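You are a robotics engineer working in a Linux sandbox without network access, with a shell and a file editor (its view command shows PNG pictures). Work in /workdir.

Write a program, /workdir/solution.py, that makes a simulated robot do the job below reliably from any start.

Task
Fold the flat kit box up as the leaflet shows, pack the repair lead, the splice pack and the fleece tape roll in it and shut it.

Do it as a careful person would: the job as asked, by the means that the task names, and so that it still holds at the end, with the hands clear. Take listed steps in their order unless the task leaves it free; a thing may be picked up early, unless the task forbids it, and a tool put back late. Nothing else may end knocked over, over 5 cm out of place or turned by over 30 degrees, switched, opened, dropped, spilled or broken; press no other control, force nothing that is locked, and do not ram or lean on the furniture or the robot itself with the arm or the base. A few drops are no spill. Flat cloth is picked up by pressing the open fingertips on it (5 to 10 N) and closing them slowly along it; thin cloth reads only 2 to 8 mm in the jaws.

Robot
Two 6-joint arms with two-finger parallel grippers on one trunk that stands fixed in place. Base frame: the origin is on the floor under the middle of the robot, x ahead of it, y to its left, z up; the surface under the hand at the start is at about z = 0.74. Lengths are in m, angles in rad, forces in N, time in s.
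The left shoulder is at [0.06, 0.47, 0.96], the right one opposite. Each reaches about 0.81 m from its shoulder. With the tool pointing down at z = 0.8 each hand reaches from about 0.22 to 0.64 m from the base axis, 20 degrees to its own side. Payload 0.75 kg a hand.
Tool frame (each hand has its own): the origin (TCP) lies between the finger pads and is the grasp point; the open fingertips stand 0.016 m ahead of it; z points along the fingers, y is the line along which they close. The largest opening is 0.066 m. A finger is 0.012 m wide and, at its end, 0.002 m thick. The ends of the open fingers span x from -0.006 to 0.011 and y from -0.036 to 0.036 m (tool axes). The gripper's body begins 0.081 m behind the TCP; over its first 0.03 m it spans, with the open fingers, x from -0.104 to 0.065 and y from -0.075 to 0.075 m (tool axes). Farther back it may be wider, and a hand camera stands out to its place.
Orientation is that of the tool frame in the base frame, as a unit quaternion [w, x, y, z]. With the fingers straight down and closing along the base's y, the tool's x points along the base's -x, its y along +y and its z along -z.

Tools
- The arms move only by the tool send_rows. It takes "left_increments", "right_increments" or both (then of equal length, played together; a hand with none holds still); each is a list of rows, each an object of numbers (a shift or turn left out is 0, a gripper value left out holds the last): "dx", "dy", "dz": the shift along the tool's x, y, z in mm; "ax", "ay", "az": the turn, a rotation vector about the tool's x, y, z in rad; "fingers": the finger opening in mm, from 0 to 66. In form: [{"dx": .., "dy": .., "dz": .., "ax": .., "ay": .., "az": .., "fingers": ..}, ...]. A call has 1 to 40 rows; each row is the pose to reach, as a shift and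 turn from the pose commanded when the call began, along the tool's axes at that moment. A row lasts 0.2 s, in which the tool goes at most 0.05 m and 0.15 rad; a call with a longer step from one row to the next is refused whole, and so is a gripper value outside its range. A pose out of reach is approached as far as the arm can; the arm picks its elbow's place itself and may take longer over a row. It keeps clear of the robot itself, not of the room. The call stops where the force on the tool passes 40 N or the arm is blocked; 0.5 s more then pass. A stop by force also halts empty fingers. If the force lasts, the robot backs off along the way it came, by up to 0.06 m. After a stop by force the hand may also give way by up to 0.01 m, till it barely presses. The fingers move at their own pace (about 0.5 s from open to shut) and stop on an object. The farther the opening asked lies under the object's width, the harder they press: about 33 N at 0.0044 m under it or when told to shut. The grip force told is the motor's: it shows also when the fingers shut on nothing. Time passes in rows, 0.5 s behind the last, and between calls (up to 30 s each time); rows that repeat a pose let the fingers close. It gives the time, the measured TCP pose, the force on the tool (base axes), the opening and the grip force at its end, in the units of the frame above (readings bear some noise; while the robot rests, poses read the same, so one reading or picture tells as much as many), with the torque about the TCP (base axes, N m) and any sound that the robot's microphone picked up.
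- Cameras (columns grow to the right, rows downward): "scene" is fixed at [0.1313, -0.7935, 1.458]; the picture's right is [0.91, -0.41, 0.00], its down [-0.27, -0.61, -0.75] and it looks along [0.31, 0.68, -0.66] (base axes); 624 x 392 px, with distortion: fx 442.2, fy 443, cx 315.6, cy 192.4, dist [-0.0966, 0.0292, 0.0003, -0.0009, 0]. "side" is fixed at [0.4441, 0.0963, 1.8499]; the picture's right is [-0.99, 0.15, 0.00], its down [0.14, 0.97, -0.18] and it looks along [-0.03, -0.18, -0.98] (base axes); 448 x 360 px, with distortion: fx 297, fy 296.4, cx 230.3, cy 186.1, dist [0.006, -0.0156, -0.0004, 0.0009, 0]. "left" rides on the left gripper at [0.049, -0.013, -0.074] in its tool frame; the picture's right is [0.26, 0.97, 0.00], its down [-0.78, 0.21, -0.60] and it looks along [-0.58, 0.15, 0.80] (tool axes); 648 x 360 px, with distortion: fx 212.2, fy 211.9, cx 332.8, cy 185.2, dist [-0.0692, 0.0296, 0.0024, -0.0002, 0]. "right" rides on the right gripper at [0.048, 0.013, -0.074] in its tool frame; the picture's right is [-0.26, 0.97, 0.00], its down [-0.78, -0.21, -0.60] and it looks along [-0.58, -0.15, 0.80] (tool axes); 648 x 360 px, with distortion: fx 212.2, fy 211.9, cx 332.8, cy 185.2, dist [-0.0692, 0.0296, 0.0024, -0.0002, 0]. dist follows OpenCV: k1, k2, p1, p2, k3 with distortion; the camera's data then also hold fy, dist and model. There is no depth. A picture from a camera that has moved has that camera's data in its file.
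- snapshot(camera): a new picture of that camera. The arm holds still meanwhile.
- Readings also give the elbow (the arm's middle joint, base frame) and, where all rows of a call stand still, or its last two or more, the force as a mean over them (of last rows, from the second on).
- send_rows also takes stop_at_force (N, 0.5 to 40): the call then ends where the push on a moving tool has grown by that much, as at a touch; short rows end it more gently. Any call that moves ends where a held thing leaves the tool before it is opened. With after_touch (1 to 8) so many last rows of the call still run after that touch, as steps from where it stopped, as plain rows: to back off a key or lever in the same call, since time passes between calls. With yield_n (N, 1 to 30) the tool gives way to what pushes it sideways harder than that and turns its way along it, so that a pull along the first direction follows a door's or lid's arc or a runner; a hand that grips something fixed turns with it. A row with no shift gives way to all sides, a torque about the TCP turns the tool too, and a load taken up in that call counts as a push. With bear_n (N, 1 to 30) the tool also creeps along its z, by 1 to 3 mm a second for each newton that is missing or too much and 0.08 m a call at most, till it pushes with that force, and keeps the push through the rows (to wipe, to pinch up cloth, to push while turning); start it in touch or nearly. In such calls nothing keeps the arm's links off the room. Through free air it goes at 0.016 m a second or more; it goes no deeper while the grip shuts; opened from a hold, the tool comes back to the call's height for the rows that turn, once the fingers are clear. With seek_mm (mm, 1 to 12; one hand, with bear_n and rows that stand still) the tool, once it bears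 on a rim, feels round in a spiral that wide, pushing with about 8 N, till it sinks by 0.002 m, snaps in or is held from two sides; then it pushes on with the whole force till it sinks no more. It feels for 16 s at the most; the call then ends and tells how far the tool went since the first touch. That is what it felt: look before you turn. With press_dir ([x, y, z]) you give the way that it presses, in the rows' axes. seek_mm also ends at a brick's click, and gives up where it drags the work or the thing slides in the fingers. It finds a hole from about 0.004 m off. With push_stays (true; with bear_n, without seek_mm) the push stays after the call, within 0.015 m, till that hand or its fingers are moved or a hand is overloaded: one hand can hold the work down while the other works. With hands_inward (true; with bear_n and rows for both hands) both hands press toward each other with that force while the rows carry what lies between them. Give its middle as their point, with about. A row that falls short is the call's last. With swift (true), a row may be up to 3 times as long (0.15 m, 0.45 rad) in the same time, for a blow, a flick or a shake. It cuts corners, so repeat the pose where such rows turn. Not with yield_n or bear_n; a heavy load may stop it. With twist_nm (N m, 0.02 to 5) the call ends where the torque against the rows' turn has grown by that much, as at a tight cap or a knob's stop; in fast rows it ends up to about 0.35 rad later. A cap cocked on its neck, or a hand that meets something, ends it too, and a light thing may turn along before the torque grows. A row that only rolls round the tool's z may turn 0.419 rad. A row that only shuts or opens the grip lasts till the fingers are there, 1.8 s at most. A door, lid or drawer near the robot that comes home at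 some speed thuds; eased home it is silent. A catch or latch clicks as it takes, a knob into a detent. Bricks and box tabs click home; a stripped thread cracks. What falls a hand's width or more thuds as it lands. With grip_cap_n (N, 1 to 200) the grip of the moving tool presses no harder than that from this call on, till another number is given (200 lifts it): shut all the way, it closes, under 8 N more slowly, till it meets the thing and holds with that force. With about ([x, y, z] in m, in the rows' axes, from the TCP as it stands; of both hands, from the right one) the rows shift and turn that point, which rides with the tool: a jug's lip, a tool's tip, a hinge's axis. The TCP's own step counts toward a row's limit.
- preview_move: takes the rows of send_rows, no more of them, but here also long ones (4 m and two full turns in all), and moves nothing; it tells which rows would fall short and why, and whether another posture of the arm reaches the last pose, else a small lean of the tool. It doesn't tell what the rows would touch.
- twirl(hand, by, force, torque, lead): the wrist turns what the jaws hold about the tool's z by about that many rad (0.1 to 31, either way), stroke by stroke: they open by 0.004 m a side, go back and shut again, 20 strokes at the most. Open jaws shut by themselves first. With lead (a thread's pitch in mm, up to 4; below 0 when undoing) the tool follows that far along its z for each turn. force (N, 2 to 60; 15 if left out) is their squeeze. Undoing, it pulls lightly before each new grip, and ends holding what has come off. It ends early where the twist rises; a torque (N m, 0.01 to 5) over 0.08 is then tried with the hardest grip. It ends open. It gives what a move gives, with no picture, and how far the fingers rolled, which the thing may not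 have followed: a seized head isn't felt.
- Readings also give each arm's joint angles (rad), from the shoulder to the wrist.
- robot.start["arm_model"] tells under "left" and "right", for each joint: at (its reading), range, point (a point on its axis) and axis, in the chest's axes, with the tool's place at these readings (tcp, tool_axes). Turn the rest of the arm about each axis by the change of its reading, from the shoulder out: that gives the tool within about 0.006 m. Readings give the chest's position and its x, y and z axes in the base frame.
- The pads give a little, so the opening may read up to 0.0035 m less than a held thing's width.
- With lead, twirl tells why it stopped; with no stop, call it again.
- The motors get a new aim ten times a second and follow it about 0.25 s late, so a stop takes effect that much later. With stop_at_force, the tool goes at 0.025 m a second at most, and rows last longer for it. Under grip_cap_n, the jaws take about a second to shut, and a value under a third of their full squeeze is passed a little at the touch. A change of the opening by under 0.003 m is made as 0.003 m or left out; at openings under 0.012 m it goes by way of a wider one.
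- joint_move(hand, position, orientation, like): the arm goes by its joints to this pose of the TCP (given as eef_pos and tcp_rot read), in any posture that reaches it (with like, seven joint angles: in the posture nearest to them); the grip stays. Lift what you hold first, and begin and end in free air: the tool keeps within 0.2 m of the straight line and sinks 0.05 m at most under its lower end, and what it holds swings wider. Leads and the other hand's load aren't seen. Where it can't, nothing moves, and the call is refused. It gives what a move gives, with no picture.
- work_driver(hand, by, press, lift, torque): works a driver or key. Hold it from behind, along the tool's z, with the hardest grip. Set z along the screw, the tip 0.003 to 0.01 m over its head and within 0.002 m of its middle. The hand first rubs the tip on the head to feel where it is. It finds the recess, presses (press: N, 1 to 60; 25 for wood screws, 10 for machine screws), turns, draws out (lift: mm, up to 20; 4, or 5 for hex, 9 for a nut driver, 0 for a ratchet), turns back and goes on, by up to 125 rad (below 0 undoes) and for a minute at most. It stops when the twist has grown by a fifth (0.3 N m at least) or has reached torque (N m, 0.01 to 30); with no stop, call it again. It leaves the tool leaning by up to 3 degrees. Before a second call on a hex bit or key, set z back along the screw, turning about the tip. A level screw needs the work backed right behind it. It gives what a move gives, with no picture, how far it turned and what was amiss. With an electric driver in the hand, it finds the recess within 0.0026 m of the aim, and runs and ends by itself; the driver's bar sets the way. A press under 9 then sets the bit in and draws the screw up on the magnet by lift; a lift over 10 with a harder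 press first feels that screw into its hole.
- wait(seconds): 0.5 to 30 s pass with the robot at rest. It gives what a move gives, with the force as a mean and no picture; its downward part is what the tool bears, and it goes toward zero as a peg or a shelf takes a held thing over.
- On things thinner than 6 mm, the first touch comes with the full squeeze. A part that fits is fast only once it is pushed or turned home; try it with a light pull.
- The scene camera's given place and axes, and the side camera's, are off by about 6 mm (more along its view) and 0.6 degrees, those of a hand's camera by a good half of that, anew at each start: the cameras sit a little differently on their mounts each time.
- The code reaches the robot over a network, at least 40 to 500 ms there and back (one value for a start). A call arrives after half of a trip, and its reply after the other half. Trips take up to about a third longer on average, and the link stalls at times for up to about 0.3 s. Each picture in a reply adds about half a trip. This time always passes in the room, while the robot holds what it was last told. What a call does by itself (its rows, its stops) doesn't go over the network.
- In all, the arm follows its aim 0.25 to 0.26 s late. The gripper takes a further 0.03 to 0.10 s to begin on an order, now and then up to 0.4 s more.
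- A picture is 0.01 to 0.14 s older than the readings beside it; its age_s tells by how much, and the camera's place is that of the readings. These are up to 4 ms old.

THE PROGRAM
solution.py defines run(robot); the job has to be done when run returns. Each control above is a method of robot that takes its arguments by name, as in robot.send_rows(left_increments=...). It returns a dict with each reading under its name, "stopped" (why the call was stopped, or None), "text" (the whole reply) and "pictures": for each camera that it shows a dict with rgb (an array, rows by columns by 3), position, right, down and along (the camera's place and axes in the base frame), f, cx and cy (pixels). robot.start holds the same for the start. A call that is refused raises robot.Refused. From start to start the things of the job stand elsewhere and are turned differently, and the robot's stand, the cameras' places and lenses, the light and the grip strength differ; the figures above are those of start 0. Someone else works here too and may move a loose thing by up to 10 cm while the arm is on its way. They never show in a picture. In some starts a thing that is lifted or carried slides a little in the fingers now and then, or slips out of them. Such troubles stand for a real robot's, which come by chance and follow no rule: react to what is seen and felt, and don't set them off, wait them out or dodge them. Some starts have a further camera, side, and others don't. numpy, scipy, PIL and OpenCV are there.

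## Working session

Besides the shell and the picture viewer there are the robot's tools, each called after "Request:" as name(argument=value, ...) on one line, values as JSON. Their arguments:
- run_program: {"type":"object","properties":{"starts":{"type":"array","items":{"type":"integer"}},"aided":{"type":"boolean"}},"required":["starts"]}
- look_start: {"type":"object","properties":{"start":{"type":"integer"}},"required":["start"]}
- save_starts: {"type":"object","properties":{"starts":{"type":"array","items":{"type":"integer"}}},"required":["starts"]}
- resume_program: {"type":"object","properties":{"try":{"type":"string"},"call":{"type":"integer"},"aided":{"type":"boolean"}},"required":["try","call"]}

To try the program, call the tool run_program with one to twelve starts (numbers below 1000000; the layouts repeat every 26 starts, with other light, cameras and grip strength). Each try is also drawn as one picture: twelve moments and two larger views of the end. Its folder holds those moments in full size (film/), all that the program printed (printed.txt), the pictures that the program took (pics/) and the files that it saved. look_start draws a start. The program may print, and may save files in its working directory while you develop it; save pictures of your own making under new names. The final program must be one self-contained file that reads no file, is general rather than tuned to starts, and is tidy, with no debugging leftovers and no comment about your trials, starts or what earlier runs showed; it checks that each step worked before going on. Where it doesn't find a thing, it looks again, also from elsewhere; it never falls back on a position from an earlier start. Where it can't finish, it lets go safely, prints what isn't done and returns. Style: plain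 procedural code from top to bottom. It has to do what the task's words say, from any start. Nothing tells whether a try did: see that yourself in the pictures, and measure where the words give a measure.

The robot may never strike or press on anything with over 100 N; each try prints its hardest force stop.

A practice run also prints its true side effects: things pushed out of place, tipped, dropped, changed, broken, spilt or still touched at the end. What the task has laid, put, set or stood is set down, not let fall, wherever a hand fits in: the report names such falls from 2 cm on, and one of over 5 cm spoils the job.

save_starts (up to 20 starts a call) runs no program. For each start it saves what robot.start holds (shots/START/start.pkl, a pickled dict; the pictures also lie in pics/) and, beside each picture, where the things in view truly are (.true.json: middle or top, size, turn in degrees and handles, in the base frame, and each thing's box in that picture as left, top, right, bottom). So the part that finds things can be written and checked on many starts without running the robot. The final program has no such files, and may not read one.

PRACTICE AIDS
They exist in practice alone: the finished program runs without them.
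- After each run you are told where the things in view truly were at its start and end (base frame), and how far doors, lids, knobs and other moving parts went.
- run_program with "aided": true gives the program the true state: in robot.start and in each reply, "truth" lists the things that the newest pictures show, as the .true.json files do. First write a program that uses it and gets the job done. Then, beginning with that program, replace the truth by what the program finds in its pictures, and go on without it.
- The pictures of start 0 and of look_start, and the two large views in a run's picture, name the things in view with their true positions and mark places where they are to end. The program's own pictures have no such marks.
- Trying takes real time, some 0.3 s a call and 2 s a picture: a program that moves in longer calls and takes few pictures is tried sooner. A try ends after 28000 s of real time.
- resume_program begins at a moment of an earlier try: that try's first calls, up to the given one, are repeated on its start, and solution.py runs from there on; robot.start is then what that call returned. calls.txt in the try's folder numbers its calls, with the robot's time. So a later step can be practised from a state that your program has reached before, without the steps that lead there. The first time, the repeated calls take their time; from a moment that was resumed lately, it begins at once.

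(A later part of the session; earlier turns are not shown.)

```bash
cd /workdir && cat src/geo.py src/mot.py
```

```text
import pickle, time
import re
import cv2
import numpy as np
from scipy import ndimage as ndi
from scipy.spatial.transform import Rotation as Rot

HANDS = ('left', 'right')
SIGN = {'left': -1.0, 'right': 1.0}
SHOULDER = {'left': np.array([0.06, 0.47, 0.96]), 'right': np.array([0.06, -0.47, 0.96])}
TABLE = 0.74
CARD = 0.003
W = {}
LOG = []
np.set_printoptions(suppress=True, linewidth=200, precision=2)


def vec(*a):
    return np.array(a, float)


def unit(v):
    return np.asarray(v, float) / np.linalg.norm(v)


def rv(v):
    return cv2.Rodrigues(np.asarray(v, float))[0]


def rx(a):
    return rv([a, 0, 0])


def ry(a):
    return rv([0, a, 0])


def rz(a):
    return rv([0, 0, a])


def rotvec(R):
    return Rot.from_matrix(R).as_rotvec()


def fk(h, q):
    s = SIGN[h]
    upper = rz(s * q[0]) @ ry(q[1])
    fore = upper @ ry(q[2])
    wrist = fore @ rz(s * q[3]) @ ry(q[4])
    return SHOULDER[h] + upper @ [0.06, 0, 0.3] + fore[:, 2] * 0.3 + wrist[:, 2] * 0.1997, wrist @ rz(s * q[5])


def ik(h, p, R):
    s = SIGN[h]
    w = p - R[:, 2] * 0.1997 - SHOULDER[h]
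    upper, knee = np.hypot(0.06, 0.3), np.arctan2(0.06, 0.3)
    heading = np.arctan2(w[1], w[0])
    bend = np.arccos(np.clip((w @ w - upper ** 2 - 0.09) / (0.6 * upper), -1, 1))
    lean = np.arctan2(np.hypot(w[0], w[1]), w[2]) - np.arctan2(0.3 * np.sin(bend), upper + 0.3 * np.cos(bend))
    M = (rz(heading) @ ry(lean + bend)).T @ R
    return vec(s * heading, lean - knee, bend + knee, s * np.arctan2(M[1, 2], M[0, 2]),
               np.arccos(np.clip(M[2, 2], -1, 1)), s * np.arctan2(M[2, 1], -M[2, 0]))


def stretch(h, p, R):
    return np.linalg.norm(p - R[:, 2] * 0.1997 - SHOULDER[h])


def read(h, r=None):
    r = r or W['now']
    q = r[h + '_tcp_rot']
    return np.array(r[h + '_eef_pos']), Rot.from_quat([q[1], q[2], q[3], q[0]]).as_matrix()


def read_joints(h, r=None):
    return np.array((r or W['now'])[h + '_joint angles'])[[0, 1, 3, 4, 5, 6]]


def project(pic, q):
    z = np.maximum(q[..., 2], 1e-3)
    x, y = q[..., 0] / z, q[..., 1] / z
    k1, k2, p1, p2, k3 = pic['dist']
    r2 = np.minimum(x * x + y * y, 6)
    g = 1 + r2 * (k1 + r2 * (k2 + r2 * k3))
    return np.stack([pic['f'] * (x * g + 2 * p1 * x * y + p2 * (r2 + 2 * x * x)) + pic['cx'],
                     pic['fy'] * (y * g + p1 * (r2 + 2 * y * y) + 2 * p2 * x * y) + pic['cy']], -1)


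def unproject(pic, uv):
    K = np.array([[pic['f'], 0, pic['cx']], [0, pic['fy'], pic['cy']], [0, 0, 1]])
    xy = cv2.undistortPointsIter(np.reshape(uv, (-1, 1, 2)).astype(float), K, np.array(pic['dist'], float),
                                 None, None, (3, 30, 1e-9)).reshape(-1, 2)
    return np.c_[xy, np.ones(len(xy))]


def in_view(pic, q, uv, border=3):
    rows, cols = pic['rgb'].shape[:2]
    return ((q[..., 2] > 0.02) & (np.hypot(q[..., 0], q[..., 1]) < 2.3 * q[..., 2]) & (uv[..., 0] > border)
            & (uv[..., 0] < cols - 1 - border) & (uv[..., 1] > border) & (uv[..., 1] < rows - 1 - border))


def sample(image, uv):
    uv = uv.astype(np.float32)
    return cv2.remap(image, uv[..., 0], uv[..., 1], cv2.INTER_LINEAR, borderMode=cv2.BORDER_REPLICATE)


def jacobian(h, q):
    p, R = fk(h, q)
    moved = [fk(h, q + e * 1e-5) for e in np.eye(6)]
    return np.array([np.r_[p1 - p, rotvec(R1 @ R.T)] for p1, R1 in moved]).T * 1e5
TIP = vec(0.0035, 0, 0.016)
LAG = np.array([[4, 28, 10, 4, 6, 4], [-4, -12, -10, -4, -4, -4]]) / 1e3
UP = vec(0, 0, 1)
STIFFNESS = vec(200, 260, 280, 100, 100, 20)


def aim(z, x):
    z = unit(z)
    y = unit(np.cross(z, x))
    return np.c_[np.cross(y, z), y, z]


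def send(paths, **options):
    """Plays the hands' poses; a stop because card gave way between the fingers only interrupts them."""
    count = max(len(path) for path in paths.values())
    paths = {h: path + path[-1:] * (count - len(path)) for h, path in paths.items()}
    while any(paths.values()):
        args = {}
        for h, path in paths.items():
            p0, R0 = W['cmd'][h]
            rows = [np.r_[R0.T @ (p - p0) * 1e3, rotvec(R0.T @ R), np.clip(fingers, 0, 66)] for p, R, fingers in path[:40]]
            args[h + '_increments'] = [dict(zip(('dx', 'dy', 'dz', 'ax', 'ay', 'az', 'fingers'), map(float, row))) for row in rows]
        r = W['now'] = W['robot'].send_rows(**args, **options)
        W['cmd'].update({h: path[:40][-1][:2] for h, path in paths.items()})
        note_move(r, options)
        W['clicks'] += r['text'].count('click')
        if not r['stopped'] and 'out of reach' not in r['text']:
            paths = {h: path[40:] for h, path in paths.items()}
            continue
        W['cmd'].update({h: read(h) for h in paths})
        gave = re.search(r'row (\d+).*left the tool', r['stopped'] or '')
        if not gave or W['load']:
            for h in paths:
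                W['push'][h], W['aim'][h] = np.zeros(3), (*tip(h), W['aim'][h][2])
            return False
        for h, path in paths.items():
            rest = path[min(int(gave[1]), len(path) - 1):]
            paths[h] = [blend((*read(h), rest[0][2]), rest[0], t) for t in (0.35, 0.7)] + rest
    return True


def tip(h):
    p, R = fk(h, bent(h, read_joints(h), W['cal'][h]))
    return p + R @ TIP, R


def motor_joints(h, p, R):
    q = ik(h, p - R @ TIP, R)
    return 2 * q - bent(h, q - W['cal'][h][:6], W['cal'][h]) - W['cal'][h][:6]


def blend(a, b, t):
    return a[0] + (b[0] - a[0]) * t, rv(rotvec(b[1] @ a[1].T) * t) @ a[1], a[2] + (b[2] - a[2]) * t


def between(a, b, step, turn):
    n = int(max(np.linalg.norm(b[0] - a[0]) / step, np.linalg.norm(rotvec(b[1] @ a[1].T)) / turn)) + 1
    return [blend(a, b, t) for t in np.arange(1, n + 1) / n]


def wrist_way(h, a, b, step, turn):
    """The poses from one to another; a wide turn goes the way round that the wrist's range allows."""
    if np.linalg.norm(rotvec(b[1] @ a[1].T)) < 2:
        return between(a, b, step, turn)
    middle = (a[0] + b[0]) / 2, fk(h, (motor_joints(h, *a[:2]) + motor_joints(h, *b[:2])) / 2)[1], b[2]
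    return between(a, middle, step, turn) + between(middle, b, step, turn)


def strain(h, q, force):
    """How far each joint's aim must lead for the fingertips to exert this force."""
    return jacobian(h, q).T @ np.r_[force, np.cross(fk(h, q)[1] @ TIP, force)] / STIFFNESS if force.any() else 0


def follow(routes, step=0.025, turn=0.1, push=None, **options):
    """Moves the fingertips through poses (place, axes, opening in mm), leading each joint by its friction."""
    paths, before = {}, {h: read_joints(h) for h in routes}
    for h, route in routes.items():
        path, last, sent = [], W['aim'][h], (*W['cmd'][h], W['aim'][h][2])
        q0 = motor_joints(h, *last[:2])
        q0 = q0 + strain(h, q0, W['push'][h])
        W['push'][h] = (push or {}).get(h, W['push'][h])
        for goal in route:
            goal = (goal[0], last[1] if goal[1] is None else goal[1], last[2] if goal[2] is None else goal[2])
            for p, R, fingers in wrist_way(h, last, goal, step, turn):
                q = motor_joints(h, p, R)
                q = q + strain(h, q, W['push'][h])
                way = W['way'][h] = np.clip(W['way'][h] + (q - q0) / 0.002, -1, 1)
                lag = W['lag'][h]
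                pose = (*fk(h, q - (lag[0] * (1 - way) + lag[1] * (1 + way)) / 2), fingers)
                path += between(sent, pose, 0.048, 0.145)
                q0, sent = q, pose
            last = goal
        paths[h], W['aim'][h] = path, last
    done = send(paths, **options)
    W['moved'] = {h: read_joints(h) - before[h] for h in routes}
    return done


def learn_lag(h):
    """In free air, learns how far each joint trails its command; what friction can't explain is a command that was reset."""
    lag, way = W['lag'][h], W['way'][h]
    seen = read_joints(h) - ik(h, *W['cmd'][h])
    sliding = (np.abs(way) > 0.99) & (W['moved'].get(h, 0) * way > 0.002)
    likely = np.clip(seen, np.where(sliding & (way < 0), LAG[0], LAG[1]) - 0.014, np.where(sliding & (way > 0), LAG[1], LAG[0]) + 0.014)
    note_resync(seen - likely, h)
    W['cmd'][h] = fk(h, read_joints(h) - likely)
    for j in range(6):
        side = int(way[j] > 0)
        if sliding[j] or (likely[j] - lag[side, j]) * way[j] < 0:
            lag[side, j] += 0.8 * (likely[j] - lag[side, j])


def miss_by(h):
    return tip(h)[0] - W['aim'][h][0]


def correct(h):
    """Makes the next move take up what the hand has missed in free air."""
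    learn_lag(h)
    short = motor_joints(h, *W['aim'][h][:2]) - read_joints(h)
    W['way'][h] = np.where(np.abs(short) > 0.0015, np.sign(short), W['way'][h])


def move(h, p, R=None, fingers=None, **options):
    return follow({h: [(p, R, fingers)]}, **options)


def above(pose, mm):
    return (pose[0] + UP * mm / 1e3, *pose[1:])


def land(goals, heights=(26, 16, 8)):
    """Lowers the hands onto their goals in steps that each correct the last."""
    for height in heights:
        follow({h: [above(goal, height)] for h, goal in goals.items()})
        for h in goals:
            correct(h)
    return follow({h: [goal] for h, goal in goals.items()}, step=0.005)


def snap(name):
    r = W['robot'].snapshot(camera=name)
    note_snap(name, r)
    return prepare(r['pictures'][name], name, W['now'])


def begin(robot):
    W['robot'], W['now'] = robot, robot.start
    W['cal'] = {n: np.zeros(14 if n in HANDS else 6) for n in dict.fromkeys((*HANDS, *robot.start.get('pictures', ())))}
    W['cmd'] = {h: read(h) for h in HANDS}
    W['aim'] = {h: (*tip(h), W['now'][h + '_grip_width'] * 1e3) for h in HANDS}
    W['push'] = {h: np.zeros(3) for h in HANDS}
    W['way'] = {h: np.zeros(6) for h in HANDS}
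    W['lag'] = {h: LAG.copy() for h in HANDS}
    W['moved'], W['things'], W['clicks'] = {}, {}, 0
    W['fold'], W['load'] = dict.fromkeys(NAMES[1:], 0.0), None


def take_sides():
    lid_way = rz(W['box'][2])[:, 1]
    W['far'] = 1.0 if rz(W['box'][2])[0, 0] > 0 else -1.0
    return ('left', 'right') if lid_way[1] < 0 else ('right', 'left')


def way(a, b, z):
    return rz(W['box'][2]) @ vec(a * W['far'], b, z)


def at(a, b, z):
    """A place in mm from the middle of the box floor: a away from the robot, b toward the lid, z over the bench."""
    return way(a, b, z) / 1e3 + [W['box'][0], W['box'][1], TABLE]


def local(p):
    return (p - [W['box'][0], W['box'][1], TABLE]) @ rz(W['box'][2]) * 1e3 * [W['far'], 1, 1]


def tool(lean_a, lean_b, side):
    """Tool axes whose fingers point down, leaning by degrees toward +a and +b, the camera at bearing side (0: +a, 90: +b)."""
    t = np.radians([lean_a, lean_b, side])
    return aim(way(np.tan(t[0]), np.tan(t[1]), -1), way(np.cos(t[2]), np.sin(t[2]), 0))


def by_finger(p, R, toward, opening):
    """The pose that puts the tip of the finger on the side toward at p."""
    return p - R[:, 1] * np.sign(R[:, 1] @ toward) * opening / 2e3, R, opening


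def bear(h, force):
    return follow({h: [W['aim'][h]]}, push={h: np.array(force, float)})
```

```bash
cd /workdir && cat src/fold.py src/lid.py
```

```text
def felt(h):
    return np.array(W['now'][h + '_wrist_force']), np.array(W['now'][h + '_moment']), W['now'][h + '_grasp_force']


def opening(h):
    return W['now'][h + '_grip_width'] * 1e3


def pause(seconds):
    W['now'] = W['robot'].wait(seconds=seconds)
    note_wait()


def end_of(h):
    """-1 for the hand at the box's front, +1 for the hand at its lid."""
    return -1 if h == W['front'] else 1


def other(h):
    return HANDS[h == HANDS[0]]


def rise(hands, height=90):
    routes = {h: [above(W['aim'][h], max(0, height - local(W['aim'][h][0])[2]))] for h in hands}
    follow(routes, 0.04, push={h: np.zeros(3) for h in hands})
    for h in hands:
        learn_lag(h)


def travel(goals, height=110):
    """Lifts the hands, carries them across and lowers them to their goals."""
    routes = {}
    for h, goal in goals.items():
        routes[h] = [above(pose, max(0, height - local(pose[0])[2])) for pose in (W['aim'][h], goal)] + [goal]
    return follow(routes, 0.045, 0.14, push={h: np.zeros(3) for h in goals})


def lookout(h, b=0, apart=150):
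    """A pose from which the hand's camera sees the box around b, and that leaves the other hand room there."""
    s = end_of(h)
    p, R = at(0, b + s * apart, 150), tool(0, -s * 15, s * 90)
    return p - unit(p - SHOULDER[h]) * [1.2, 1.2, 0] * max(0, stretch(h, p - R @ TIP, R) - 0.57), R, 66


def refit(pics, ranges):
    fit_box(pics, (), (20, 12, 7), ranges)
    for name, (low, high) in ranges.items():
        find_fold(pics, name, low, high)
    return fit_box(pics, ranges, (6, 4, 3))


def look(hands, ranges={}):
    """Refits the box to new pictures; ranges gives the creases that have moved and the angles between which they lie."""
    pics, before = [snap(h) for h in hands], (W['box'], dict(W['fold']))
    quality = refit(pics, ranges)
    if quality < 0.45:
        near = W['box'], W['fold']
        W['box'], W['fold'] = before
        seek_box(pics + [snap('scene')])
        again = refit(pics, ranges)
        note_fit(again, ranges)
        if again < quality + 0.05:
            W['box'], W['fold'] = near
        quality = max(quality, again)
    note_fit(quality, ranges)
    return quality


def survey(ranges={}, b=0):
    travel({h: lookout(h, b) for h in HANDS})
    return look(HANDS, ranges)


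FOLDING, LIFTING, PACKING = 0.05, 0.135, 0.0


def station(offset, x=0.40):
    """The box's pose square in front of the robot, so far toward the hand at its front."""
    return vec(x, -offset * SIGN[W['front']], np.round(W['box'][2] / np.pi) * np.pi)


def slide_box(goal, front_rows, lid_rows, half_width):
    """Slides the blank under both hands' fingertips."""
    start, spots = W['box'].copy(), {}
    for h in HANDS:
        rows = np.linspace(*(front_rows if h == W['front'] else lid_rows), 8)
        grid = np.array([(x, y, 3) for x in np.linspace(-half_width, half_width, 8) for y in rows]) / 1e3
        off = [np.linalg.norm((placed(box, grid)[:, :2] - [0.38, -0.2 * SIGN[h]]) * [2, 1], axis=1) for box in (start, goal)]
        spots[h] = grid[np.max(off, 0).argmin()]
    poses = {h: [(placed(box, spots[h]), rz(box[2] - start[2]) @ tool(0, 0, 90 * end_of(h)), 20)
                 for box in np.linspace(start, goal, 8)] for h in HANDS}
    travel({h: above(poses[h][0], 30) for h in HANDS})
    land({h: poses[h][0] for h in HANDS}, (16, 8))
    follow({h: poses[h][:1] for h in HANDS}, push={h: -UP * 9 for h in HANDS})
    offsets = {h: miss_by(h) for h in HANDS}
    follow({h: poses[h][1:] for h in HANDS}, step=0.015)
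    follow({h: [(poses[h][-1][0] + (offsets[h] - miss_by(h)) * [1, 1, 0], None, None)] for h in HANDS}, step=0.005)
    rise(HANDS)
    W['box'] = goal


def stands_at(goal):
    return np.abs((W['box'] - goal) / [0.012, 0.018, 0.06]).max() < 1


def keep_station(offset, x=0.40):
    """Slides the blank to where the hands can work on it."""
    goal, flat = station(offset, x), max(W['fold'].values()) < 10
    for attempt in range(4):
        if stands_at(goal):
            return True
        slide_box(goal, *(((-170, -20), (190, 330), 70) if flat else ((-20, 0), (240, 260), 10)))
        survey()
    return False


def jaws(crease, tilt, width, inset):
    """The pose with one fingertip on the card behind a crease, and the other toward its flap, raised by tilt degrees."""
    out = way(*crease['out'], 0)
    R = rv(np.cross(out, UP) * np.radians(tilt)) @ tool(0, 0, -90)
    return by_finger(at(*crease['place'], 3) - out * inset / 1e3, R, -out, width)


def feel_bench(h, crease, width, inset):
    """With the inner finger bearing on the card, tilts the hand till the outer one touches the bench."""
    axis, moments = np.cross(way(*crease['out'], 0), UP), []
    for tilt in np.r_[-0.5, -1, np.arange(-1.5, -5.1, -0.33)]:
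        move(h, *jaws(crease, tilt, width, inset))
        moments.append(felt(h)[1] @ axis)
        if len(moments) > 2 and moments[-1] > np.median(moments[1:-1]) + 0.25:
            break
    note('bench %.1f' % tilt, h)
    return tilt


def prise(h, name, force):
    """Clamps a flat flap between its edge and a fingertip that bears on the card behind its crease, and rocks it up."""
    crease, start = CREASES[name], np.radians(max(W['fold'][name], 0))
    length = crease['length']
    inset = 60 - length * np.cos(start)
    travel({h: above(jaws(crease, 1, 66, inset), 60), other(h): lookout(other(h), crease['place'][1], 300)}, 90)
    land({h: jaws(crease, 1, 66, inset)})
    bear(h, -UP * force)
    first, slack = feel_bench(h, crease, 66, inset), 0
    for tilts in ([first] * 7, np.r_[np.linspace(first, 2, 4), 4, 6, 8], np.linspace(10, 22, 6), np.linspace(25, 42, 7)):
        widths = inset * np.cos(np.radians(tilts)) + np.sqrt(length ** 2 - (inset * np.sin(np.radians(tilts))) ** 2) + slack
        done = follow({h: [(*jaws(crease, tilt, width, inset)[:2], width - 18) for tilt, width in zip(tilts, widths)]},
                      push={h: -UP * force}, grip_cap_n=15)
        slack += opening(h) - widths[-1] - 1
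        note('prise %.0f %.1f P%.0f' % (tilts[-1], slack, force), h)
        force -= max(0, np.linalg.norm(felt(h)[0]) - 34) + 6 * (tilts[-1] > 20)
        if not done or slack < -inset - 9:
            break
    if done:
        follow({h: [jaws(crease, tilts[-1] * 0.8, width, inset) for width in np.linspace(opening(h), 66, 4)]}, push={h: -UP * 7})
    let_go(h, 66)


def let_go(h, width):
    follow({h: [(W['aim'][h][0], None, width)] * 2}, push={h: np.zeros(3)})
    rise([h], 80)


def lever(h, name):
    """Pins a flat flap to the bench, and swings the rest of the box up about its crease by a side wall."""
    crease, holder = CREASES[name], other(h)
    out, (side, b, lean, share) = way(*crease['out'], 0), crease['handle']
    pivot, axis = at(*crease['place'], 1.5), np.cross(UP, out)
    pin = at(*crease['place'], 5) + out * 0.013, tool(*crease['lean']), 0
    travel({h: lookout(h, b, 260)})
    if grip_wall(holder, side, b, lean):
        travel({h: above(pin, 60)}, 80)
        land({h: pin}, (16, 8))
        bear(h, -UP * 16)
        p, R, _ = W['aim'][holder]
        arc = [(pivot + rv(axis * t) @ (p - pivot) + UP * 0.004 * t, rv(axis * t * share) @ R, 0) for t in np.radians(np.linspace(0, crease.get('swing', 45), 10))]
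        follow({holder: arc}, step=0.015)
        note('lever %s' % peek(h), holder)
        pause(6)
        follow({holder: arc[:-4:-1]}, step=0.015)
        follow({h: [(pin[0] + out * 0.03 - pin[1][:, 2] * 0.06, None, None)]}, push={h: np.zeros(3)})
        learn_lag(h)
        follow({holder: arc[-4::-1]}, step=0.015)
    let_go(holder, 30)


def press_home(h, normal, within=0.001):
    """Raises the push along a normal until the fingertips have got where they were sent."""
    for attempt in range(3):
        short = -miss_by(h) @ normal
        if short < within:
            return
        q = read_joints(h)
        give = (jacobian(h, q)[:3] @ strain(h, q, normal)) @ normal
        bear(h, W['push'][h] + normal * min(0.9 * short / give, 4))


def sweep(h, name, top):
    """Takes a raised flap's edge with the inside of one finger, and carries it over to the angle top."""
    crease, start = CREASES[name], W['fold'][name]
    out, length, (a, b) = way(*crease['out'], 0), crease['length'], crease['place']
    R = tool(*crease['lean'])

    def pose(angle, r, lower=0):
        c, s = np.cos(np.radians(angle)), np.sin(np.radians(angle))
        return by_finger(at(a, b, max(1.5 + r * s - 1.5 * c - lower, 0.5) + 5 * abs(R[2, 0])) + out * (r * c + 1.5 * s) / 1e3, R, out, 66)

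    def normal(angle):
        return UP * np.cos(np.radians(angle)) - out * np.sin(np.radians(angle))
    first = pose(start, length, 15)
    clear = (first[0] + out * (0.008 + start / 1e4), R, 66)
    travel({h: above(clear, 45)}, 80)
    land({h: clear}, (20, 9))
    if start < 55:
        follow({h: [first]}, step=0.004, push={h: -out * 8})
        follow({h: [pose(t, length, 12) for t in np.arange(start, 55, 6)]}, step=0.008, push={h: UP * 2 - out * 8})
        note('lift %s' % peek(other(h)), h)
    for low, high in ((55, 80), (80, 110), (110, 140), (140, 180)):
        angles = np.linspace(low, min(high, top), 5)[1:]
        if low < top and start < high:
            follow({h: [pose(t, length - 12) for t in angles]}, step=0.008, push={h: normal(angles.mean()) * 4})
    press_home(h, normal(top))
    note('top %s' % peek(other(h)), h)
    pause(10)
    back = [pose(t, length - 12) for t in np.arange(top - 15, top * 0.6 - 25, -15)]
    follow({h: back + [(back[-1][0] + out * 0.012, R, 66)]}, push={h: np.zeros(3)})
    rise([h], 70)


def crease_up(h, name, top, enough):
    """Bends a flap far over, so that it springs back to the angle wanted."""
    crease = CREASES[name]
    for attempt in range(10):
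        if W['fold'][name] > enough:
            return True
        keep_station(*crease['station'])
        if W['fold'][name] < 13:
            lever(h, name) if 'handle' in crease else prise(h, name, (25, 27, 23)[attempt % 3])
            ranges = {name: (0, 40)}
        else:
            travel({h: lookout(h, crease['hold'], 230)})
            hold_down(other(h), -12 * crease['out'][0], crease['hold'], 20)
            sweep(h, name, top)
            travel({h: lookout(h, crease['hold'], 230)}, 70)
            ranges = {name: (0, 104), **{NAMES[k]: (-28, 0) for k in family([name])[1:]}}
            W['fold'].update({ear: -13 for ear in ranges if ear != name})
        survey(ranges, crease['view'])
    return False


def hold_down(h, a, b, force=18):
    """Presses the card onto the bench with both fingertips, leaning away from the other hand."""
    pose = at(a, b, 5.5), tool(0, -end_of(h) * 35, end_of(h) * 90), 60
    travel({h: above(pose, 60)})
    for push in (force, force - 3, force - 6):
        if land({h: pose}, (16, 8)) and bear(h, -UP * push / 2) and bear(h, -UP * push):
            break


def fold_ear(h, name, top):
    """Sweeps an ear inward with the tip of the outer finger, low down so that the side wall stays as it is."""
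    e, s = end_of(h), PANELS[PANELS[name][0]][2][0]
    R = tool(0, -e * 35, e * 90)

    def pose(angle, z=13):
        t = np.radians(angle)
        return by_finger(at(s * (103 - 46 * np.sin(t) + 2 * np.cos(t)), e * (102 + 46 * np.cos(t) + 2 * np.sin(t)), z), R, way(s, 0, 0), 66)
    start = np.clip(W['fold'][name] - 26, -60, -30)
    travel({h: pose(start, 70)}, 80)
    land({h: pose(start)}, (45, 20, 10))
    follow({h: [pose(k) for k in np.linspace(start, top, 20)]}, step=0.01)
    pause(10)
    follow({h: [pose(k) for k in np.arange(top - 20, 40, -20)] + [pose(40), pose(40, 70)]}, step=0.02)
    note('ear %s' % peek(h), h)


def right_side(h, s):
    """Nudges a side wall upright again."""
    e = end_of(h)

    def pose(a, z):
        return by_finger(at(s * a, e * 40, z), tool(0, -e * 30, e * 90), way(s, 0, 0), 66)
    travel({h: pose(126, 70)}, 80)
    land({h: pose(126, 30)}, (15,))
    follow({h: [pose(101, 30), pose(101, 30)]}, step=0.008, push={h: way(-s * 8, 0, 0)})
    note('side %s' % peek(h), h)
    follow({h: [pose(124, 30), pose(124, 70)]}, push={h: np.zeros(3)})


def grip_wall(h, s, b, lean=30):
    """Takes a raised side wall between the fingers."""
    pose = at(s * 103, b, 24), tool(0, -end_of(h) * lean, end_of(h) * 90), 36
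    travel({h: above(pose, 50)})
    land({h: pose}, (20, 8))
    follow({h: [(pose[0], None, 0)] * 4}, grip_cap_n=200)
    note('wall', h)
    return 1 < opening(h) < 5


def roll_point(front, bend, r):
    """Where (b, z) the inner wall's outer face lies r mm from its crease, with the front wall and the roll at these angles."""
    t = np.radians([front, front + min(bend, 90), front + bend])
    return vec(-101.5, 1.5) + vec(-np.cos(t) @ [48, 6.7, r] - 1.5 * np.sin(t[2]), np.sin(t) @ [48, 6.7, r] - 1.5 * np.cos(t[2]))


def pusher(point, lean, width, a=0):
    """The pose that puts the tip of the finger toward the lid at (b, z), the hand leaning to the front."""
    return by_finger(at(a, *point), tool(0, lean, 180), way(0, 1, 0), width)


def lifter(point, a=0):
    """The pose that puts the tip of the lower finger at (b, z), so that its inner face is a ramp."""
    return by_finger(at(a, *point), tool(0, 45, 180), way(0, -1, 0), 66)


def raise_front(h):
    """Slips a finger under the inner wall's end while the other hand tilts the box, and bends the front wall up."""
    holder = other(h)
    travel({h: above(lifter((-224, 9), -10), 55), holder: lookout(holder, 0, 200)}, 90)
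    land({h: lifter((-224, 9), -10)}, (20, 10))
    if grip_wall(holder, -1, 45):
        held = W['aim'][holder]
        follow({holder: [above(held, 46)]}, step=0.008)
        note('tilt %s' % peek(h), h)
        move(h, *lifter((-184, 9), -10), step=0.005)
        note('under %s' % peek(h), h)
        follow({h: [lifter((-184, 24), -10)], holder: [held]}, step=0.004, push={holder: -UP * 8})
        note('down %s' % peek(holder), h)
        follow({h: [lifter(roll_point(front, 0, 27)) for front in range(20, 86, 8)]}, step=0.008)
        note('raise %s' % peek(holder), h)
        pause(4)
        follow({h: [lifter(roll_point(front, 0, 27)) for front in (70, 55, 40, 25)] + [lifter((-225, 40))]})
    let_go(holder, 30)


def stand_front(h):
    """Pushes the half-raised front wall upright against the ears."""
    start = int(W['fold']['front']) - 12
    travel({h: pusher((-225, roll_point(start, 0, 45.5)[1] - 14), 42, 0)}, 130)
    correct(h)
    follow({h: [pusher(roll_point(front, 0, 45.5) + [6, -14], 42, 0) for front in np.linspace(start, 65, 5)]}, step=0.008)
    note('stand %s' % peek(other(h)), h)
    follow({h: [pusher(roll_point(front, 0, r), 42, 0) for front, r in ((76, 30), (84, 24), (91, 24))]}, step=0.008, push={h: way(0, 3, 0)})
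    note('stand %s' % peek(other(h)), h)


def roll_front(h):
    for bend, r, force in [(15, 24, 7), (30, 24, 8), (45, 24, 8), (60, 28, 8), (75, 32, 8), (90, 35, 8), (105, 36, 8), (120, 36, 8), (135, 35, 8), (150, 34, 6)]:
        point, t = roll_point(91, bend, r), np.radians(min(bend, 100))
        lean = np.clip(np.degrees(np.arctan2(point[1] - 41, point[0] + 103)), -8, 42)
        width = (point[0] + 103) * np.cos(np.radians(lean)) + (point[1] - (41 if lean > -8 else 50)) * np.sin(np.radians(lean))
        width += max(0, 75 - bend) / 4
        p, R, _ = pusher(point, lean, width)
        follow({h: [(p, R, max(0, width - max(0, bend - 80) / 25))]}, step=0.004, push={h: way(0, max(force * np.cos(t), 6), -force * np.sin(t))}, grip_cap_n=200)
        note('roll %d %.0f %s' % (bend, width, peek(other(h))), h)


def lock_front(h):
    """Pinches the inner wall against the front wall and rocks it, so that its tabs ride over the floor and into their slots."""
    def pose(z, width, lean=0):
        return by_finger(at(0, -97, z), tool(0, lean, 180), way(0, -1, 0), width)
    W['clicks'] = 0
    follow({h: [pose(20, 33, -4), pose(9, 36)]}, step=0.004, push={h: way(0, 3, 0)})
    for width in (28, 22, 16, 10, 0):
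        follow({h: [(*pose(9, max(width, 10))[:2], width)] * 3}, step=0.004)
        note('close %d %s' % (width, peek(other(h))), h)
    for lean in (3, 6, 9, 12, 0, -4, -8) * 6:
        if W['clicks'] < 2 and (lean <= 3 or opening(h) > 9.3):
            follow({h: [(*pose(9, max(opening(h) - 3, 8), lean)[:2], 0)] * 3}, step=0.004)
            note('lean %d %s' % (lean, peek(other(h))), h)
    follow({h: [(*pose(9, 8)[:2], 0)]}, step=0.004)
    return W['clicks'] >= 2


CREASES = {
    'near side': dict(out=(-1, 0), length=48.4, place=(-101.5, -50), lean=(7, 28, -90), hold=5, view=0, station=(FOLDING, 0.43)),
    'far side': dict(out=(1, 0), length=48.4, place=(101.5, -50), lean=(-7, 28, -90), hold=5, view=0, station=(FOLDING, 0.40), handle=(-1, 45, 30, 1)),
    'near wing': dict(out=(-1, 0), length=40.3, place=(-97, 250), lean=(7, -28, 90), hold=195, view=190, station=(LIFTING, 0.435), handle=(1, -50, 0, 1)),
    'far wing': dict(out=(1, 0), length=40.3, place=(97, 250), lean=(-7, -28, 90), hold=195, view=190, station=(LIFTING, 0.40), handle=(-1, -10, 15, 1)),
    'flap': dict(out=(0, 1), length=42, place=(0, 342.7), lean=(0, -18, 180), hold=215, view=240, station=(LIFTING, 0.40), handle=(-1, 25, 30, 0.6), swing=40)}


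def lid_point(back, lid, r, inward=-1.5):
    """Where (b, z) a point lies that is r mm along the lid from its crease and so far inward of it."""
    t = np.radians([back, back + lid])
    return vec(101.5, 1.5) + vec(np.cos(t) @ [48.2, r] - inward * np.sin(t[1]), np.sin(t) @ [48.2, r] + inward * np.cos(t[1]))


def lid_pusher(point, lean):
    """The pose that puts both fingertips at (b, z), the hand reaching in from behind the lid."""
    return at(0, *point), tool(0, -lean, 90), 50


def front_grip(lean, width=0):
    return at(0, -98.2 - lean * 0.23, 13 + max(lean, 0) * 0.1), tool(0, lean, 180), width


def grip_front(h):
    travel({h: above(front_grip(0, 40), 65)})
    land({h: front_grip(0, 40)}, (45, 20, 8))
    follow({h: [front_grip(0)] * 4}, grip_cap_n=200)
    note('front', h)
    return 6 < opening(h) < 13


def raise_lid(h):
    """Slips the fingers under the lid's end while the other hand tilts the box, and swings the lid and the back wall upright."""
    holder, start = other(h), lid_pusher((400, 22), 45)
    travel({h: above(start, 40), holder: lookout(holder)}, 80)
    land({h: start}, (15,))
    if not grip_front(holder):
        return False
    move(holder, *front_grip(13), turn=0.04)
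    move(h, *lid_pusher((305, 24), 45), step=0.012)
    show('under', h, holder)
    follow({h: [lid_pusher(lid_point(18, 0, 165), 60)], holder: [front_grip(0)]}, step=0.008, turn=0.04)
    for leg in ((26, 34, 42, 50), (60, 70, 80, 90, 98)):
        follow({h: [lid_pusher(lid_point(back, 0, 160), 70) for back in leg]}, step=0.015)
        show('lid', h, holder)
    pause(10)
    follow({h: [lid_pusher(lid_point(back, 0, r), 70) for back, r in ((80, 160), (65, 160), (50, 160), (35, 160), (25, 165), (25, 260))]})
    show('lid', h, holder)
    return True


def carry_box(h, goal):
    """Slides the box by its front wall."""
    steps = []
    for W['box'] in np.linspace(W['box'], goal, 6)[1:]:
        steps.append(front_grip(0))
    follow({h: steps}, step=0.012)


def straddle(gape, flap, r=26, slack=0):
    """The pose with one fingertip on the lid, which gapes by so many degrees, and the other r mm down its flap."""
    t = np.radians(flap)
    upper = lid_point(90, 90 - gape, 171)
    lower = lid_point(90, 90 - gape, 193 + r * np.cos(t) + 1.5 * np.sin(t), r * np.sin(t) - 1.5 * np.cos(t))
    span = upper - lower
    return pusher(upper, np.degrees(np.arctan2(span[1], span[0])), np.linalg.norm(span) + slack)


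def backstop(z, lean, width):
    """The pose that puts the outer fingertip against the front wall."""
    return by_finger(at(0, -104, z), tool(0, lean, 180), way(0, -1, 0), width)


def shut_lid(h):
    """Swings the lid over until its wings have entered the box, while the other hand keeps the box from sliding."""
    holder, bend = other(h), np.clip(W['fold']['lid'] - 10, 0, 30)
    start = W['fold']['back'] + W['fold']['lid'] - bend - 13
    follow({h: [above(lid_pusher(lid_point(start, bend, 290), 70), 40)]}, 0.04, 0.14)
    learn_lag(h)
    swing = [(start, bend, 260), *[(back, bend, 160) for back in np.linspace(start, 90, 5)]]
    follow({h: [lid_pusher(lid_point(*place), 70 - bend / 3) for place in swing]}, step=0.02)
    follow({h: [lid_pusher(lid_point(90, lid, 150), 70 - lid / 3) for lid in np.linspace(bend, 30, 4)]}, step=0.012)
    show('60', h, holder)
    follow({holder: [backstop(13, 0, 16), backstop(25, 0, 24), backstop(42, 0, 24), backstop(42, 25, 24), backstop(42, 48, 24), backstop(42, 48, 0)]}, step=0.008)
    show('stop', h, holder)
    for lid in (38, 44, 50, 56, 62, 68):
        follow({h: [lid_pusher(lid_point(90, lid, 180 - lid), 70 - lid / 2.7)]}, step=0.008)
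        show('lid %d' % lid, h)


def tuck(h):
    """Bends the flap in behind the front wall and presses the lid home, while the other hand backs the box."""
    backer = other(h)
    follow({h: [pusher((-170, 60), 40, 0), pusher((-165, 140), 20, 40), above(straddle(22, 62, slack=18), 40)]})
    learn_lag(h)
    follow({h: [above(straddle(22, 62, slack=18), 15), straddle(16, 62, slack=18)]}, step=0.008)
    show('on', h)
    stop = at(0, 103, 36), tool(0, -45, 90), 60
    follow({backer: [above(W['aim'][backer], 25), (at(0, 135, 95), stop[1], 60), (at(0, 135, 36), None, None)]})
    correct(backer)
    follow({backer: [(at(0, 106, 36), None, None)]}, step=0.006)
    show('stop', backer)
    for gape, flap, r in ((16, 62, 26), (16, 77, 26), (16, 92, 26), (15, 102, 26), (12, 102, 24), (9, 102, 19), (6, 100, 13)):
        follow({h: [straddle(gape, flap, r)]}, step=0.004, turn=0.06, push={h: way(0, (flap - 62) / 5, 0)})
        show('tuck', h)
    follow({h: [pusher(lid_point(90, 84, 171), 10, 60)]}, step=0.004, turn=0.06, push={h: np.zeros(3)})
    show('off', h)
    if miss_by(h)[2] < 0.012:
        follow({h: [pusher(lid_point(90, 90, 171), 8, 60)]}, step=0.004, push={h: -UP * 8})
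    show('home', h)
    pause(15)
    follow({backer: [(at(0, 135, 40), None, None)]})
    rise(HANDS, 120)
    show('free', h)


def lid_is_shut():
    """Looks at the box from both ends, and notes how its lid stands."""
    travel({h: lookout(h, 0, 230) for h in HANDS}, 200)
    pics, options = [snap(h) for h in HANDS], []
    fit_box(pics, (), (20, 12, 7), ['back'])
    for back, flap in ((88, 87), (70, 65), (60, 65), (50, 65), (40, 65)):
        W['fold'].update(back=back, flap=flap)
        options.append((find_fold(pics, 'lid', 0, 96), dict(W['fold'])))
    W['fold'] = max(options, key=lambda option: option[0])[1]
    quality = fit_box(pics, ('back', 'lid'), (9, 6, 4, 3))
    note_fit(quality, ('back', 'lid'))
    if any(spot(name, pics, W['box'][:2], (140, 140)) for name in ('repair lead', 'fleece tape roll')):
        W['fold'].update(back=40, lid=0, flap=65)
    return W['fold']['back'] > 80 and W['fold']['back'] + W['fold']['lid'] > 176
```

```bash
cd /workdir && cat src/t2.py && cat b.sh && cat sm.sh && cat src/see.py && cat src/dev.py | head -110
```

```text
_put=put; ONCE=set()
def put(h,name,pose,floor=0):
    if name not in ONCE:
        ONCE.add(name)
        if name=='fleece tape roll':
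            follow({h:[above(W['aim'][h],120),(at(0,400,235),tool(0,0,180),None),(at(0,250,235),None,None)]},0.04,0.14)
        elif name=='repair lead':
            follow({h:[above(W['aim'][h],50),(at(-30,-120,80),tool(0,0,-60),None)]},0.04,0.14)
        else:
            follow({h:[above(W['aim'][h],50),(at(40,-180,80),None,None)]},0.04,0.14)
        W['load']=None
        follow({h:[(W['aim'][h][0],None,66)]*3+[(W['aim'][h][0],None,0)]*4})
        W['things'][name]=vec(*tip(h)[0][:2],0)
        follow({h: [(W['aim'][h][0], None, THINGS[name][1] + 14)] * 3}); rise([h],75)
        return
    _put(h,name,pose,floor)
def main():
    quiet(); resume('069_start110',550)
    steps(7,8)
#!/bin/bash
cd /workdir; cat src/geo.py src/cal.py src/mot.py src/trk.py src/see.py src/fold.py src/lid.py src/pack.py src/job.py src/dev.py > solution.py
if [ -f "$1" ]; then cat "$1" >> solution.py; else printf 'def main():\n    %s\n' "$1" >> solution.py; fi; python3 -m py_compile solution.py
#!/bin/bash
# one-glance summary of runs: sm.sh NNN
for d in runs/$1_*; do echo "### $d"; python3 - $d <<'P'
import sys,re
o=[]
for l in open(sys.argv[1]+'/trace.txt'):
    l=l.strip()
    if re.match(r'== \d',l): o.append('\n[%s %s]'%(l[3],l.split()[-2]))
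    elif l.startswith('== F'): o.append('FAIL '+l[8:])
    elif l.startswith('fit'):
        m=re.findall(r'(\w+ -?\d+/\S+)',l); q=float(l.split()[2][1:])
        if m or q<0.5: o.append(' '.join(x.replace(' ','') if '?' not in x and '/-' not in x else x.replace(' ','').split('/')[0] for x in m)+(' q%.2f%s'%(q,l.split()[1]) if q<0.5 else '')+';')
    elif l.startswith('call'): o.append('!%s:%s'%(l.split()[1],'reach' if 'out of reach' in l else 'click' if 'click' in l else 'thud' if 'thud' in l else ' '.join(l.split()[2:])[-38:]))
    elif l.startswith(('NEAR','JOINT','STRETCH')): o.append(l[0]+l.split()[-1])
    elif l.startswith(('drag','grip','put')): o.append(l.split()[0]+(':'+l.split()[1][0] if l[0]!='d' else ''))
print(' '.join(o).strip()); print(l)
P
done


# Each thing's length, width and height in mm.
THINGS = {'repair lead': (142, 38, 20), 'splice pack': (80, 46, 22), 'fleece tape roll': (55, 55, 19)}
# The left camera's view of the open fingers, in units of its focal length; the right camera's is the mirror image.
OWN_FINGERS = ([(-2, -0.4), (-0.65, -0.29), (-0.26, -0.32), (-0.28, -0.15), (-0.75, 0.7), (-0.75, 1.2), (-2, 1.2)],
               [(0.22, -0.1), (0.3, -0.17), (0.8, 0.15), (1.25, 0.27), (2, 1.2), (0.42, 1.2), (0.33, 0.45)])


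def unhidden(pic):
    mask = np.ones(pic['value'].shape, np.float32)
    for corners in OWN_FINGERS if pic['name'] in HANDS else ():
        corners = np.array(corners) * [-SIGN[pic['name']], 1] * pic['f'] + [pic['cx'], pic['cy']]
        cv2.fillPoly(mask, [np.round(corners).astype(np.int32)], 0)
    return mask


def ramp(x, low, high):
    return np.clip((x - low) / (high - low), 0, 1)


def shades(pic):
    """For each pixel, between -1 and 1, how far it is dark, white, orange, label blue, tan, and bare bench or card."""
    if 'shades' not in pic:
        warm, value, known = pic['warm'], pic['value'], unhidden(pic)
        bench = (np.abs(warm + 0.25) < 0.13) & (known > 0) & (value > 60)
        card = (np.abs(warm - 0.22) < 0.1) & (known > 0) & (value > 90)
        level = value / np.median(np.r_[value[bench], value[card] / 1.45, 130])
        dark = np.maximum(ramp(level, 0.45, 0.3), ramp(level, 0.85, 0.6) * ramp(np.abs(warm), 0.17, 0.1))
        white = ramp(level, 0.75, 1.05) * ramp(np.abs(warm), 0.16, 0.09)
        orange = ramp(warm, 0.32, 0.42)
        blue = ramp(pic['violet'] - np.median(np.r_[pic['violet'][bench], 0]), 0.02, 0.06) * ramp(warm, 0, -0.1)
        tan = ramp(warm, 0.03, 0.12) * ramp(level, 0.45, 0.7)
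        ground = 1 - np.max([dark, white, orange, blue], 0)
        pic['shades'] = [(2 * shade - 1).astype(np.float32) for shade in (dark, white, orange, blue, tan, ground)], known
    return pic['shades']


def pattern(name, u, v):
    """The weight of each shade over a thing's top and around it, u mm along and v mm across it from its middle."""
    def patch(middle, half, across, half_across):
        return (np.abs(u - middle) < half) & (np.abs(v - across) < half_across)
    if name == 'repair lead':
        parts = {0: (0.5, patch(-13, 54, 0, 17) & ~patch(-12, 8, 0, 20)), 1: (0.25, patch(-12, 5, 0, 17)),
                 2: (0.25, patch(60, 10, 0, 9)), 5: (1, patch(0, 84, 0, 32) & ~patch(0, 72, 0, 21))}
    elif name == 'splice pack':
        parts = {1: (0.85, patch(0, 39, -7, 15)), 3: (0.15, patch(0, 38, 15, 6)), 5: (1, patch(0, 56, 0, 39) & ~patch(0, 42, 0, 25))}
    else:
        r = np.hypot(u, v)
        parts = {0: (0.8, np.abs(r - 24.7) < 2.6), 4: (0.2, np.abs(r - 20) < 1.6), 5: (1, np.abs(r - 36) < 7)}
    return {k: (weight * area / area.sum()).astype(np.float32) for k, (weight, area) in parts.items()}


def match_thing(name, pic, middle, half, step, yaws):
    """The best score and pose (x, y, yaw) of a thing's top among the places within half (x, y; mm) of the middle."""
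    margin = int((THINGS[name][0] / 2 + 18) / step)
    X, Y = np.meshgrid(*[m + np.arange(-int(d / step) - margin, int(d / step) + margin + 1) * step / 1e3 for m, d in zip(middle, half)])
    c, R = camera(pic)
    top = np.stack([X, Y, 0 * X + TABLE + THINGS[name][2] / 1e3], -1)
    q = (top - c) @ R
    uv = project(pic, q)
    maps, known = shades(pic)
    known = in_view(pic, q, uv) * sample(known, uv)
    seen = [sample(shade, uv) * known for shade in maps]
    a, b, _ = np.moveaxis(local(top), -1, 0)
    seen[5] -= (seen[4] + known) * 0.8 * ((np.abs(a) > 150) | (np.abs(b - 90) > 300)).astype(np.float32)
    offsets = np.stack(np.meshgrid(*[np.arange(-margin, margin + 1) * step] * 2), -1)
    best = (-1, None)
    for yaw in yaws if name != 'fleece tape roll' else (0,):
        parts = pattern(name, *np.moveaxis(offsets @ rz(yaw)[:2, :2], -1, 0))
        *inside, around = [cv2.matchTemplate(seen[k], part, cv2.TM_CCORR) for k, part in parts.items()]
        score = (sum(inside) + around) / 4 + np.minimum(sum(inside), around) / 2
        i, j = np.unravel_index(score.argmax(), score.shape)
        if score[i, j] > best[0]:
            best = (score[i, j], vec(X[0, j + margin], Y[i + margin, 0], yaw))
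    return best


def spot(name, pics, middle=(0.5, 0), half=(300, 680), least=0.45):
    """Finds a thing in the picture that shows it best, and notes its pose."""
    found = []
    for pic in pics:
        pose = match_thing(name, pic, middle, half, 3, np.radians(np.arange(0, 360, 8)))[1]
        found.append(match_thing(name, pic, pose[:2], (6, 6), 1, pose[2] + np.radians(np.arange(-6, 7, 1.5))))
    score, pose = max(found, key=lambda match: match[0])
    note_spot(name, score, pose)
    if score > least:
        W['things'][name] = pose
    return score > least


BENCH_CORNER = vec(0.2, -0.85)


def bare_bench(pics):
    """A map, in cells of 5 mm, of where the pictures show the bench's own blue."""
    X, Y = np.meshgrid(np.arange(130) * 0.005 + BENCH_CORNER[0], np.arange(341) * 0.005 + BENCH_CORNER[1], indexing='ij')
    votes = 0
    for pic in pics:
        c, R = camera(pic)
        q = (np.stack([X, Y, 0 * X + TABLE], -1) - c) @ R
        uv = project(pic, q)
        maps, known = shades(pic)
        bench = (sample(pic['warm'], uv) < -0.12) & (sample(maps[5], uv) > 0)
        votes = votes + in_view(pic, q, uv) * sample(known, uv) * (2.0 * bench - 1) / (q ** 2).sum(-1)
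    return votes > 0
QUIET=False
SHORT={'inner wall':'in','wall top':'top','front wall':'fw','back wall':'bw','lid':'lid','lid flap':'flap'}
def slim(r):
    return {k: v for k, v in r.items() if k not in ('pictures', 'arm_model')}
def note_move(r, options):
    W['calls']=W.get('calls',0)+1
    LOG.append(('move', dict(W['cmd']), slim(r), options, W['calls']))
    extra = [l for l in r['text'].split('\n') if not l.startswith(('left_', 'right_', 'clock', 'chest', 'left joints', 'right joints','stops so far'))]
    if (extra or r['stopped']) and 'left the tool' not in r['text']: print('  call', W['calls'], ' '.join(extra).replace('(the readings are from after the stop)','').replace('; the commanded pose is now the measured one','').replace('the force on the tool passed its limit','force')[:200])
def note_snap(name, r):
    W['calls']=W.get('calls',0)+1
    if 'truth' in r: W.setdefault('truth',{}).update({t['name'].replace('flat kit box ', ''): dict(t,call=W['calls']) for t in r['truth']})
    LOG.append(('snap', name, r['pictures'][name], slim(W['now']), r.get('truth'), W['calls'], W.get('tag'), state()))
def state():
    return pickle.loads(pickle.dumps({k:v for k,v in W.items() if k not in ('robot','now','pics')}))
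def angles(fresh=0):
    T=W.get('truth',{}); out=[]; W.setdefault('far',1)
    for n,t in T.items():
        if 'now' in t and t['call']>=fresh and abs(t['now'])>0.9:
            w=n.split(); k=SHORT.get(n) or ('N' if (w[0]=='right')==(W['far']<0) else 'F')+''.join(x[0] for x in w[1:])
            out.append('%s=%.0f'%(k,t['now']))
    b=T.get('flat kit box')
    return ' '.join(sorted(out))+(' |%d %d %d %d t%d'%(*(np.array(b['centre'])*1e3).round(),b['yaw'],b['tilt']) if b else '')
def show(tag,*hands,cams=('side',)):
    W['tag']=tag; c=W['calls']+1
    for n in cams*(not QUIET): snap(n if n in W['cal'] else 'scene')
    print(tag,'#%d'%W['calls'],*['%s%s%s w%.0f'%(h[0],local(tip(h)[0]).round(0),(way(1,0,0)@np.array(W['now'][h+'_wrist_force']),way(0,1,0)@np.array(W['now'][h+'_wrist_force']),W['now'][h+'_wrist_force'][2])*np.ones(3)//1,W['now'][h+'_grip_width']*1e3) for h in hands],angles(c))
def save():
    pickle.dump(LOG, open('log.pkl', 'wb'))
_print=print; TRACE=[]
def print(*a): TRACE.append(' '.join(map(str,a)))
def run(robot):
    try:
        begin(robot); W['calls']=0; LOG.append(('start',robot.start)); main()
    finally:
        save(); open('trace.txt','w').write('\n'.join(TRACE)+'\n')
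def steps(first=0,last=99):
    out=[]
    for k,(what,step) in enumerate(STEPS):
        if first<=k<=last:
            print('== %d %s #%d t%.0f'%(k,what,W['calls'],W['now']['clock'])); ok=step()
            W['tag']='after %d'%k; snap('scene'); W['tag']=''; print('==',ok,angles(W['calls']))
            out.append('%d#%d'%(k,W['calls']))
            if not ok: out.append('FAILED '+what); break
    if last>=8: stand_clear(); W['tag']='end'; snap('scene'); print('== end',angles(W['calls']))
    _print(*out,'t%.0f'%W['now']['clock'],'stops',sum('stopped in' in l for l in TRACE))
def note_cal(m): print('cal',len(m),np.median([x[2] for x in m]),W['box']*1e3)
def note_spot(n,s,p):
    t=W.get('truth',{}).get(n)
    print('  spot #%d %s %.2f'%(W['calls'],n[:6],s),(p[:2]*1e3).round(),'%.0f'%np.degrees(p[2]),*(('d',((p[:2]-t['centre'][:2])*1e3).round(),'z%.0f t%d'%(t['centre'][2]*1e3,t['tilt'])) if t else ()))
def peek(h, only=None):
    if QUIET: return ''
    c=W['calls']+1; W['tag']=''; snap(h)
    s=angles(c).split(' |')[0].split()
    return ' '.join(x for x in s if x.split('=')[0] in W.get('watch',[x.split('=')[0]]))
TN={'inner':'inner wall','top':'wall top','front':'front wall','back':'back wall','lid':'lid','flap':'lid flap'}
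def tname(n):
    if n in TN: return TN[n]
    w=n.split(); return ('right ' if (w[0]=='near')==(W['far']<0) else 'left ')+' '.join(w[1:]).replace('wing','lid wing')
def true_fold(n):
    t=W.get('truth',{}).get(tname(n)); return '%.0f%s'%(t['now'],'' if t['call']>W['calls']-3 else '?') if t else '-'
def note_wait(): W['calls']+=1
def note(tag,h): print('  %s #%d w%.1f g%.0f F%.0f'%(tag,W['calls'],opening(h),felt(h)[2],np.linalg.norm(felt(h)[0])))
def note_fit(q,names):
    b=W.get('truth',{}).get('flat kit box')
    print('fit #%d q%.2f'%(W['calls'],q),'%.0f %.0f %.1f'%(*W['box'][:2]*1e3,np.degrees(W['box'][2])),'d%.0f %.0f %.1f'%(*(W['box'][:2]-b['centre'][:2])*1e3,(np.degrees(W['box'][2])-b['yaw']+180)%360-180) if b else '',*['%s %.0f/%s'%(''.join(x[:2] for x in n.split()),W['fold'][n],true_fold(n)) for n in names])
    LOG.append(('state',W['calls'],state()))
def resume(run, call):
    for e in pickle.load(open('/workdir/runs/%s/log.pkl'%run,'rb')):
        if e[0]=='snap' and e[5]==call: W.update(e[7]); W['now']=e[3]
        if e[0]=='state' and e[1]==call: W.update(e[2])
    assert W['calls']==call
    return W['front'],W['back']
def _cloud():
    pts=[]
    for (x0,x1),(y0,y1),(z0,z1) in [((-28,28),(-76,76),(-105,-72)),((25,61),(-25,25),(-92,-70)),((-115,-40),(-23,23),(-152,-92)),((-35,35),(-35,35),(-230,-105)),((-26,26),(-50,50),(-72,-45)),((-8,12),(-36,36),(-45,16))]:
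        g=np.stack(np.meshgrid(*[np.linspace(a,b,int((b-a)/14)+2) for a,b in ((x0,x1),(y0,y1),(z0,z1))]),-1).reshape(-1,3)
        pts.append(g[(g==[x0,y0,z0]).any(1)|(g==[x1,y1,z1]).any(1)])
    return np.vstack(pts)/1e3
CLOUD=_cloud(); _send=send
def send(paths,**o):
    from scipy.spatial import cKDTree
    n=max(map(len,paths.values())); worst=1
    def real(h,p,R): return fk(h,bent(h,ik(h,p,R),W['cal'][h]))
    for i in list(range(0,n,3))+[n-1]:
        P=[real(h,*(paths[h][min(i,len(paths[h])-1)][:2] if h in paths else W['cmd'][h])) for h in HANDS]
        if np.linalg.norm(P[0][0]-P[1][0])<0.3:
            worst=min(worst,cKDTree(P[0][0]+CLOUD@P[0][1].T).query(P[1][0]+CLOUD@P[1][1].T,distance_upper_bound=0.03)[0].min())
    if worst<0.012: print('  NEAR %.0f call %d'%(worst*1e3,W['calls']+1))
    far=max(stretch(h,*x[:2]) for h in paths for x in paths[h])
    if far>0.597: print('  STRETCH %.3f call %d'%(far,W['calls']+1))
    Q=np.array([ik(h,*x[:2]) for h in paths for x in paths[h]])
    if Q[:,4].min()<0.2 or np.abs(Q[:,5]).max()>2.95 or Q[:,1].max()>1.21: print('  JOINT q5 %.2f q6 %.2f q2 %.2f call %d'%(Q[:,4].min(),np.abs(Q[:,5]).max(),Q[:,1].max(),W['calls']+1))
    return _send(paths,**o)

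def auto(prefix, first, last=8):
    """Resumes whichever logged start of a run has a step boundary at the present clock."""
    import glob
    for d in glob.glob('/workdir/runs/%s_start*'%prefix):
        m=re.search(r'== %d .* #(\d+) t(\d+)'%first,open(d+'/trace.txt').read())
        if m and abs(int(m[2])-W['now']['clock'])<1.5: resume(d.split('/')[-1],int(m[1])); return steps(first,last)
    raise RuntimeError('no such moment %s'%W['now']['clock'])

def quiet():
    global QUIET; QUIET=True
def note_resync(d,h):
    if np.abs(d).max()>0.012: note('resync %s' % (d*1e3).round(), h)
```

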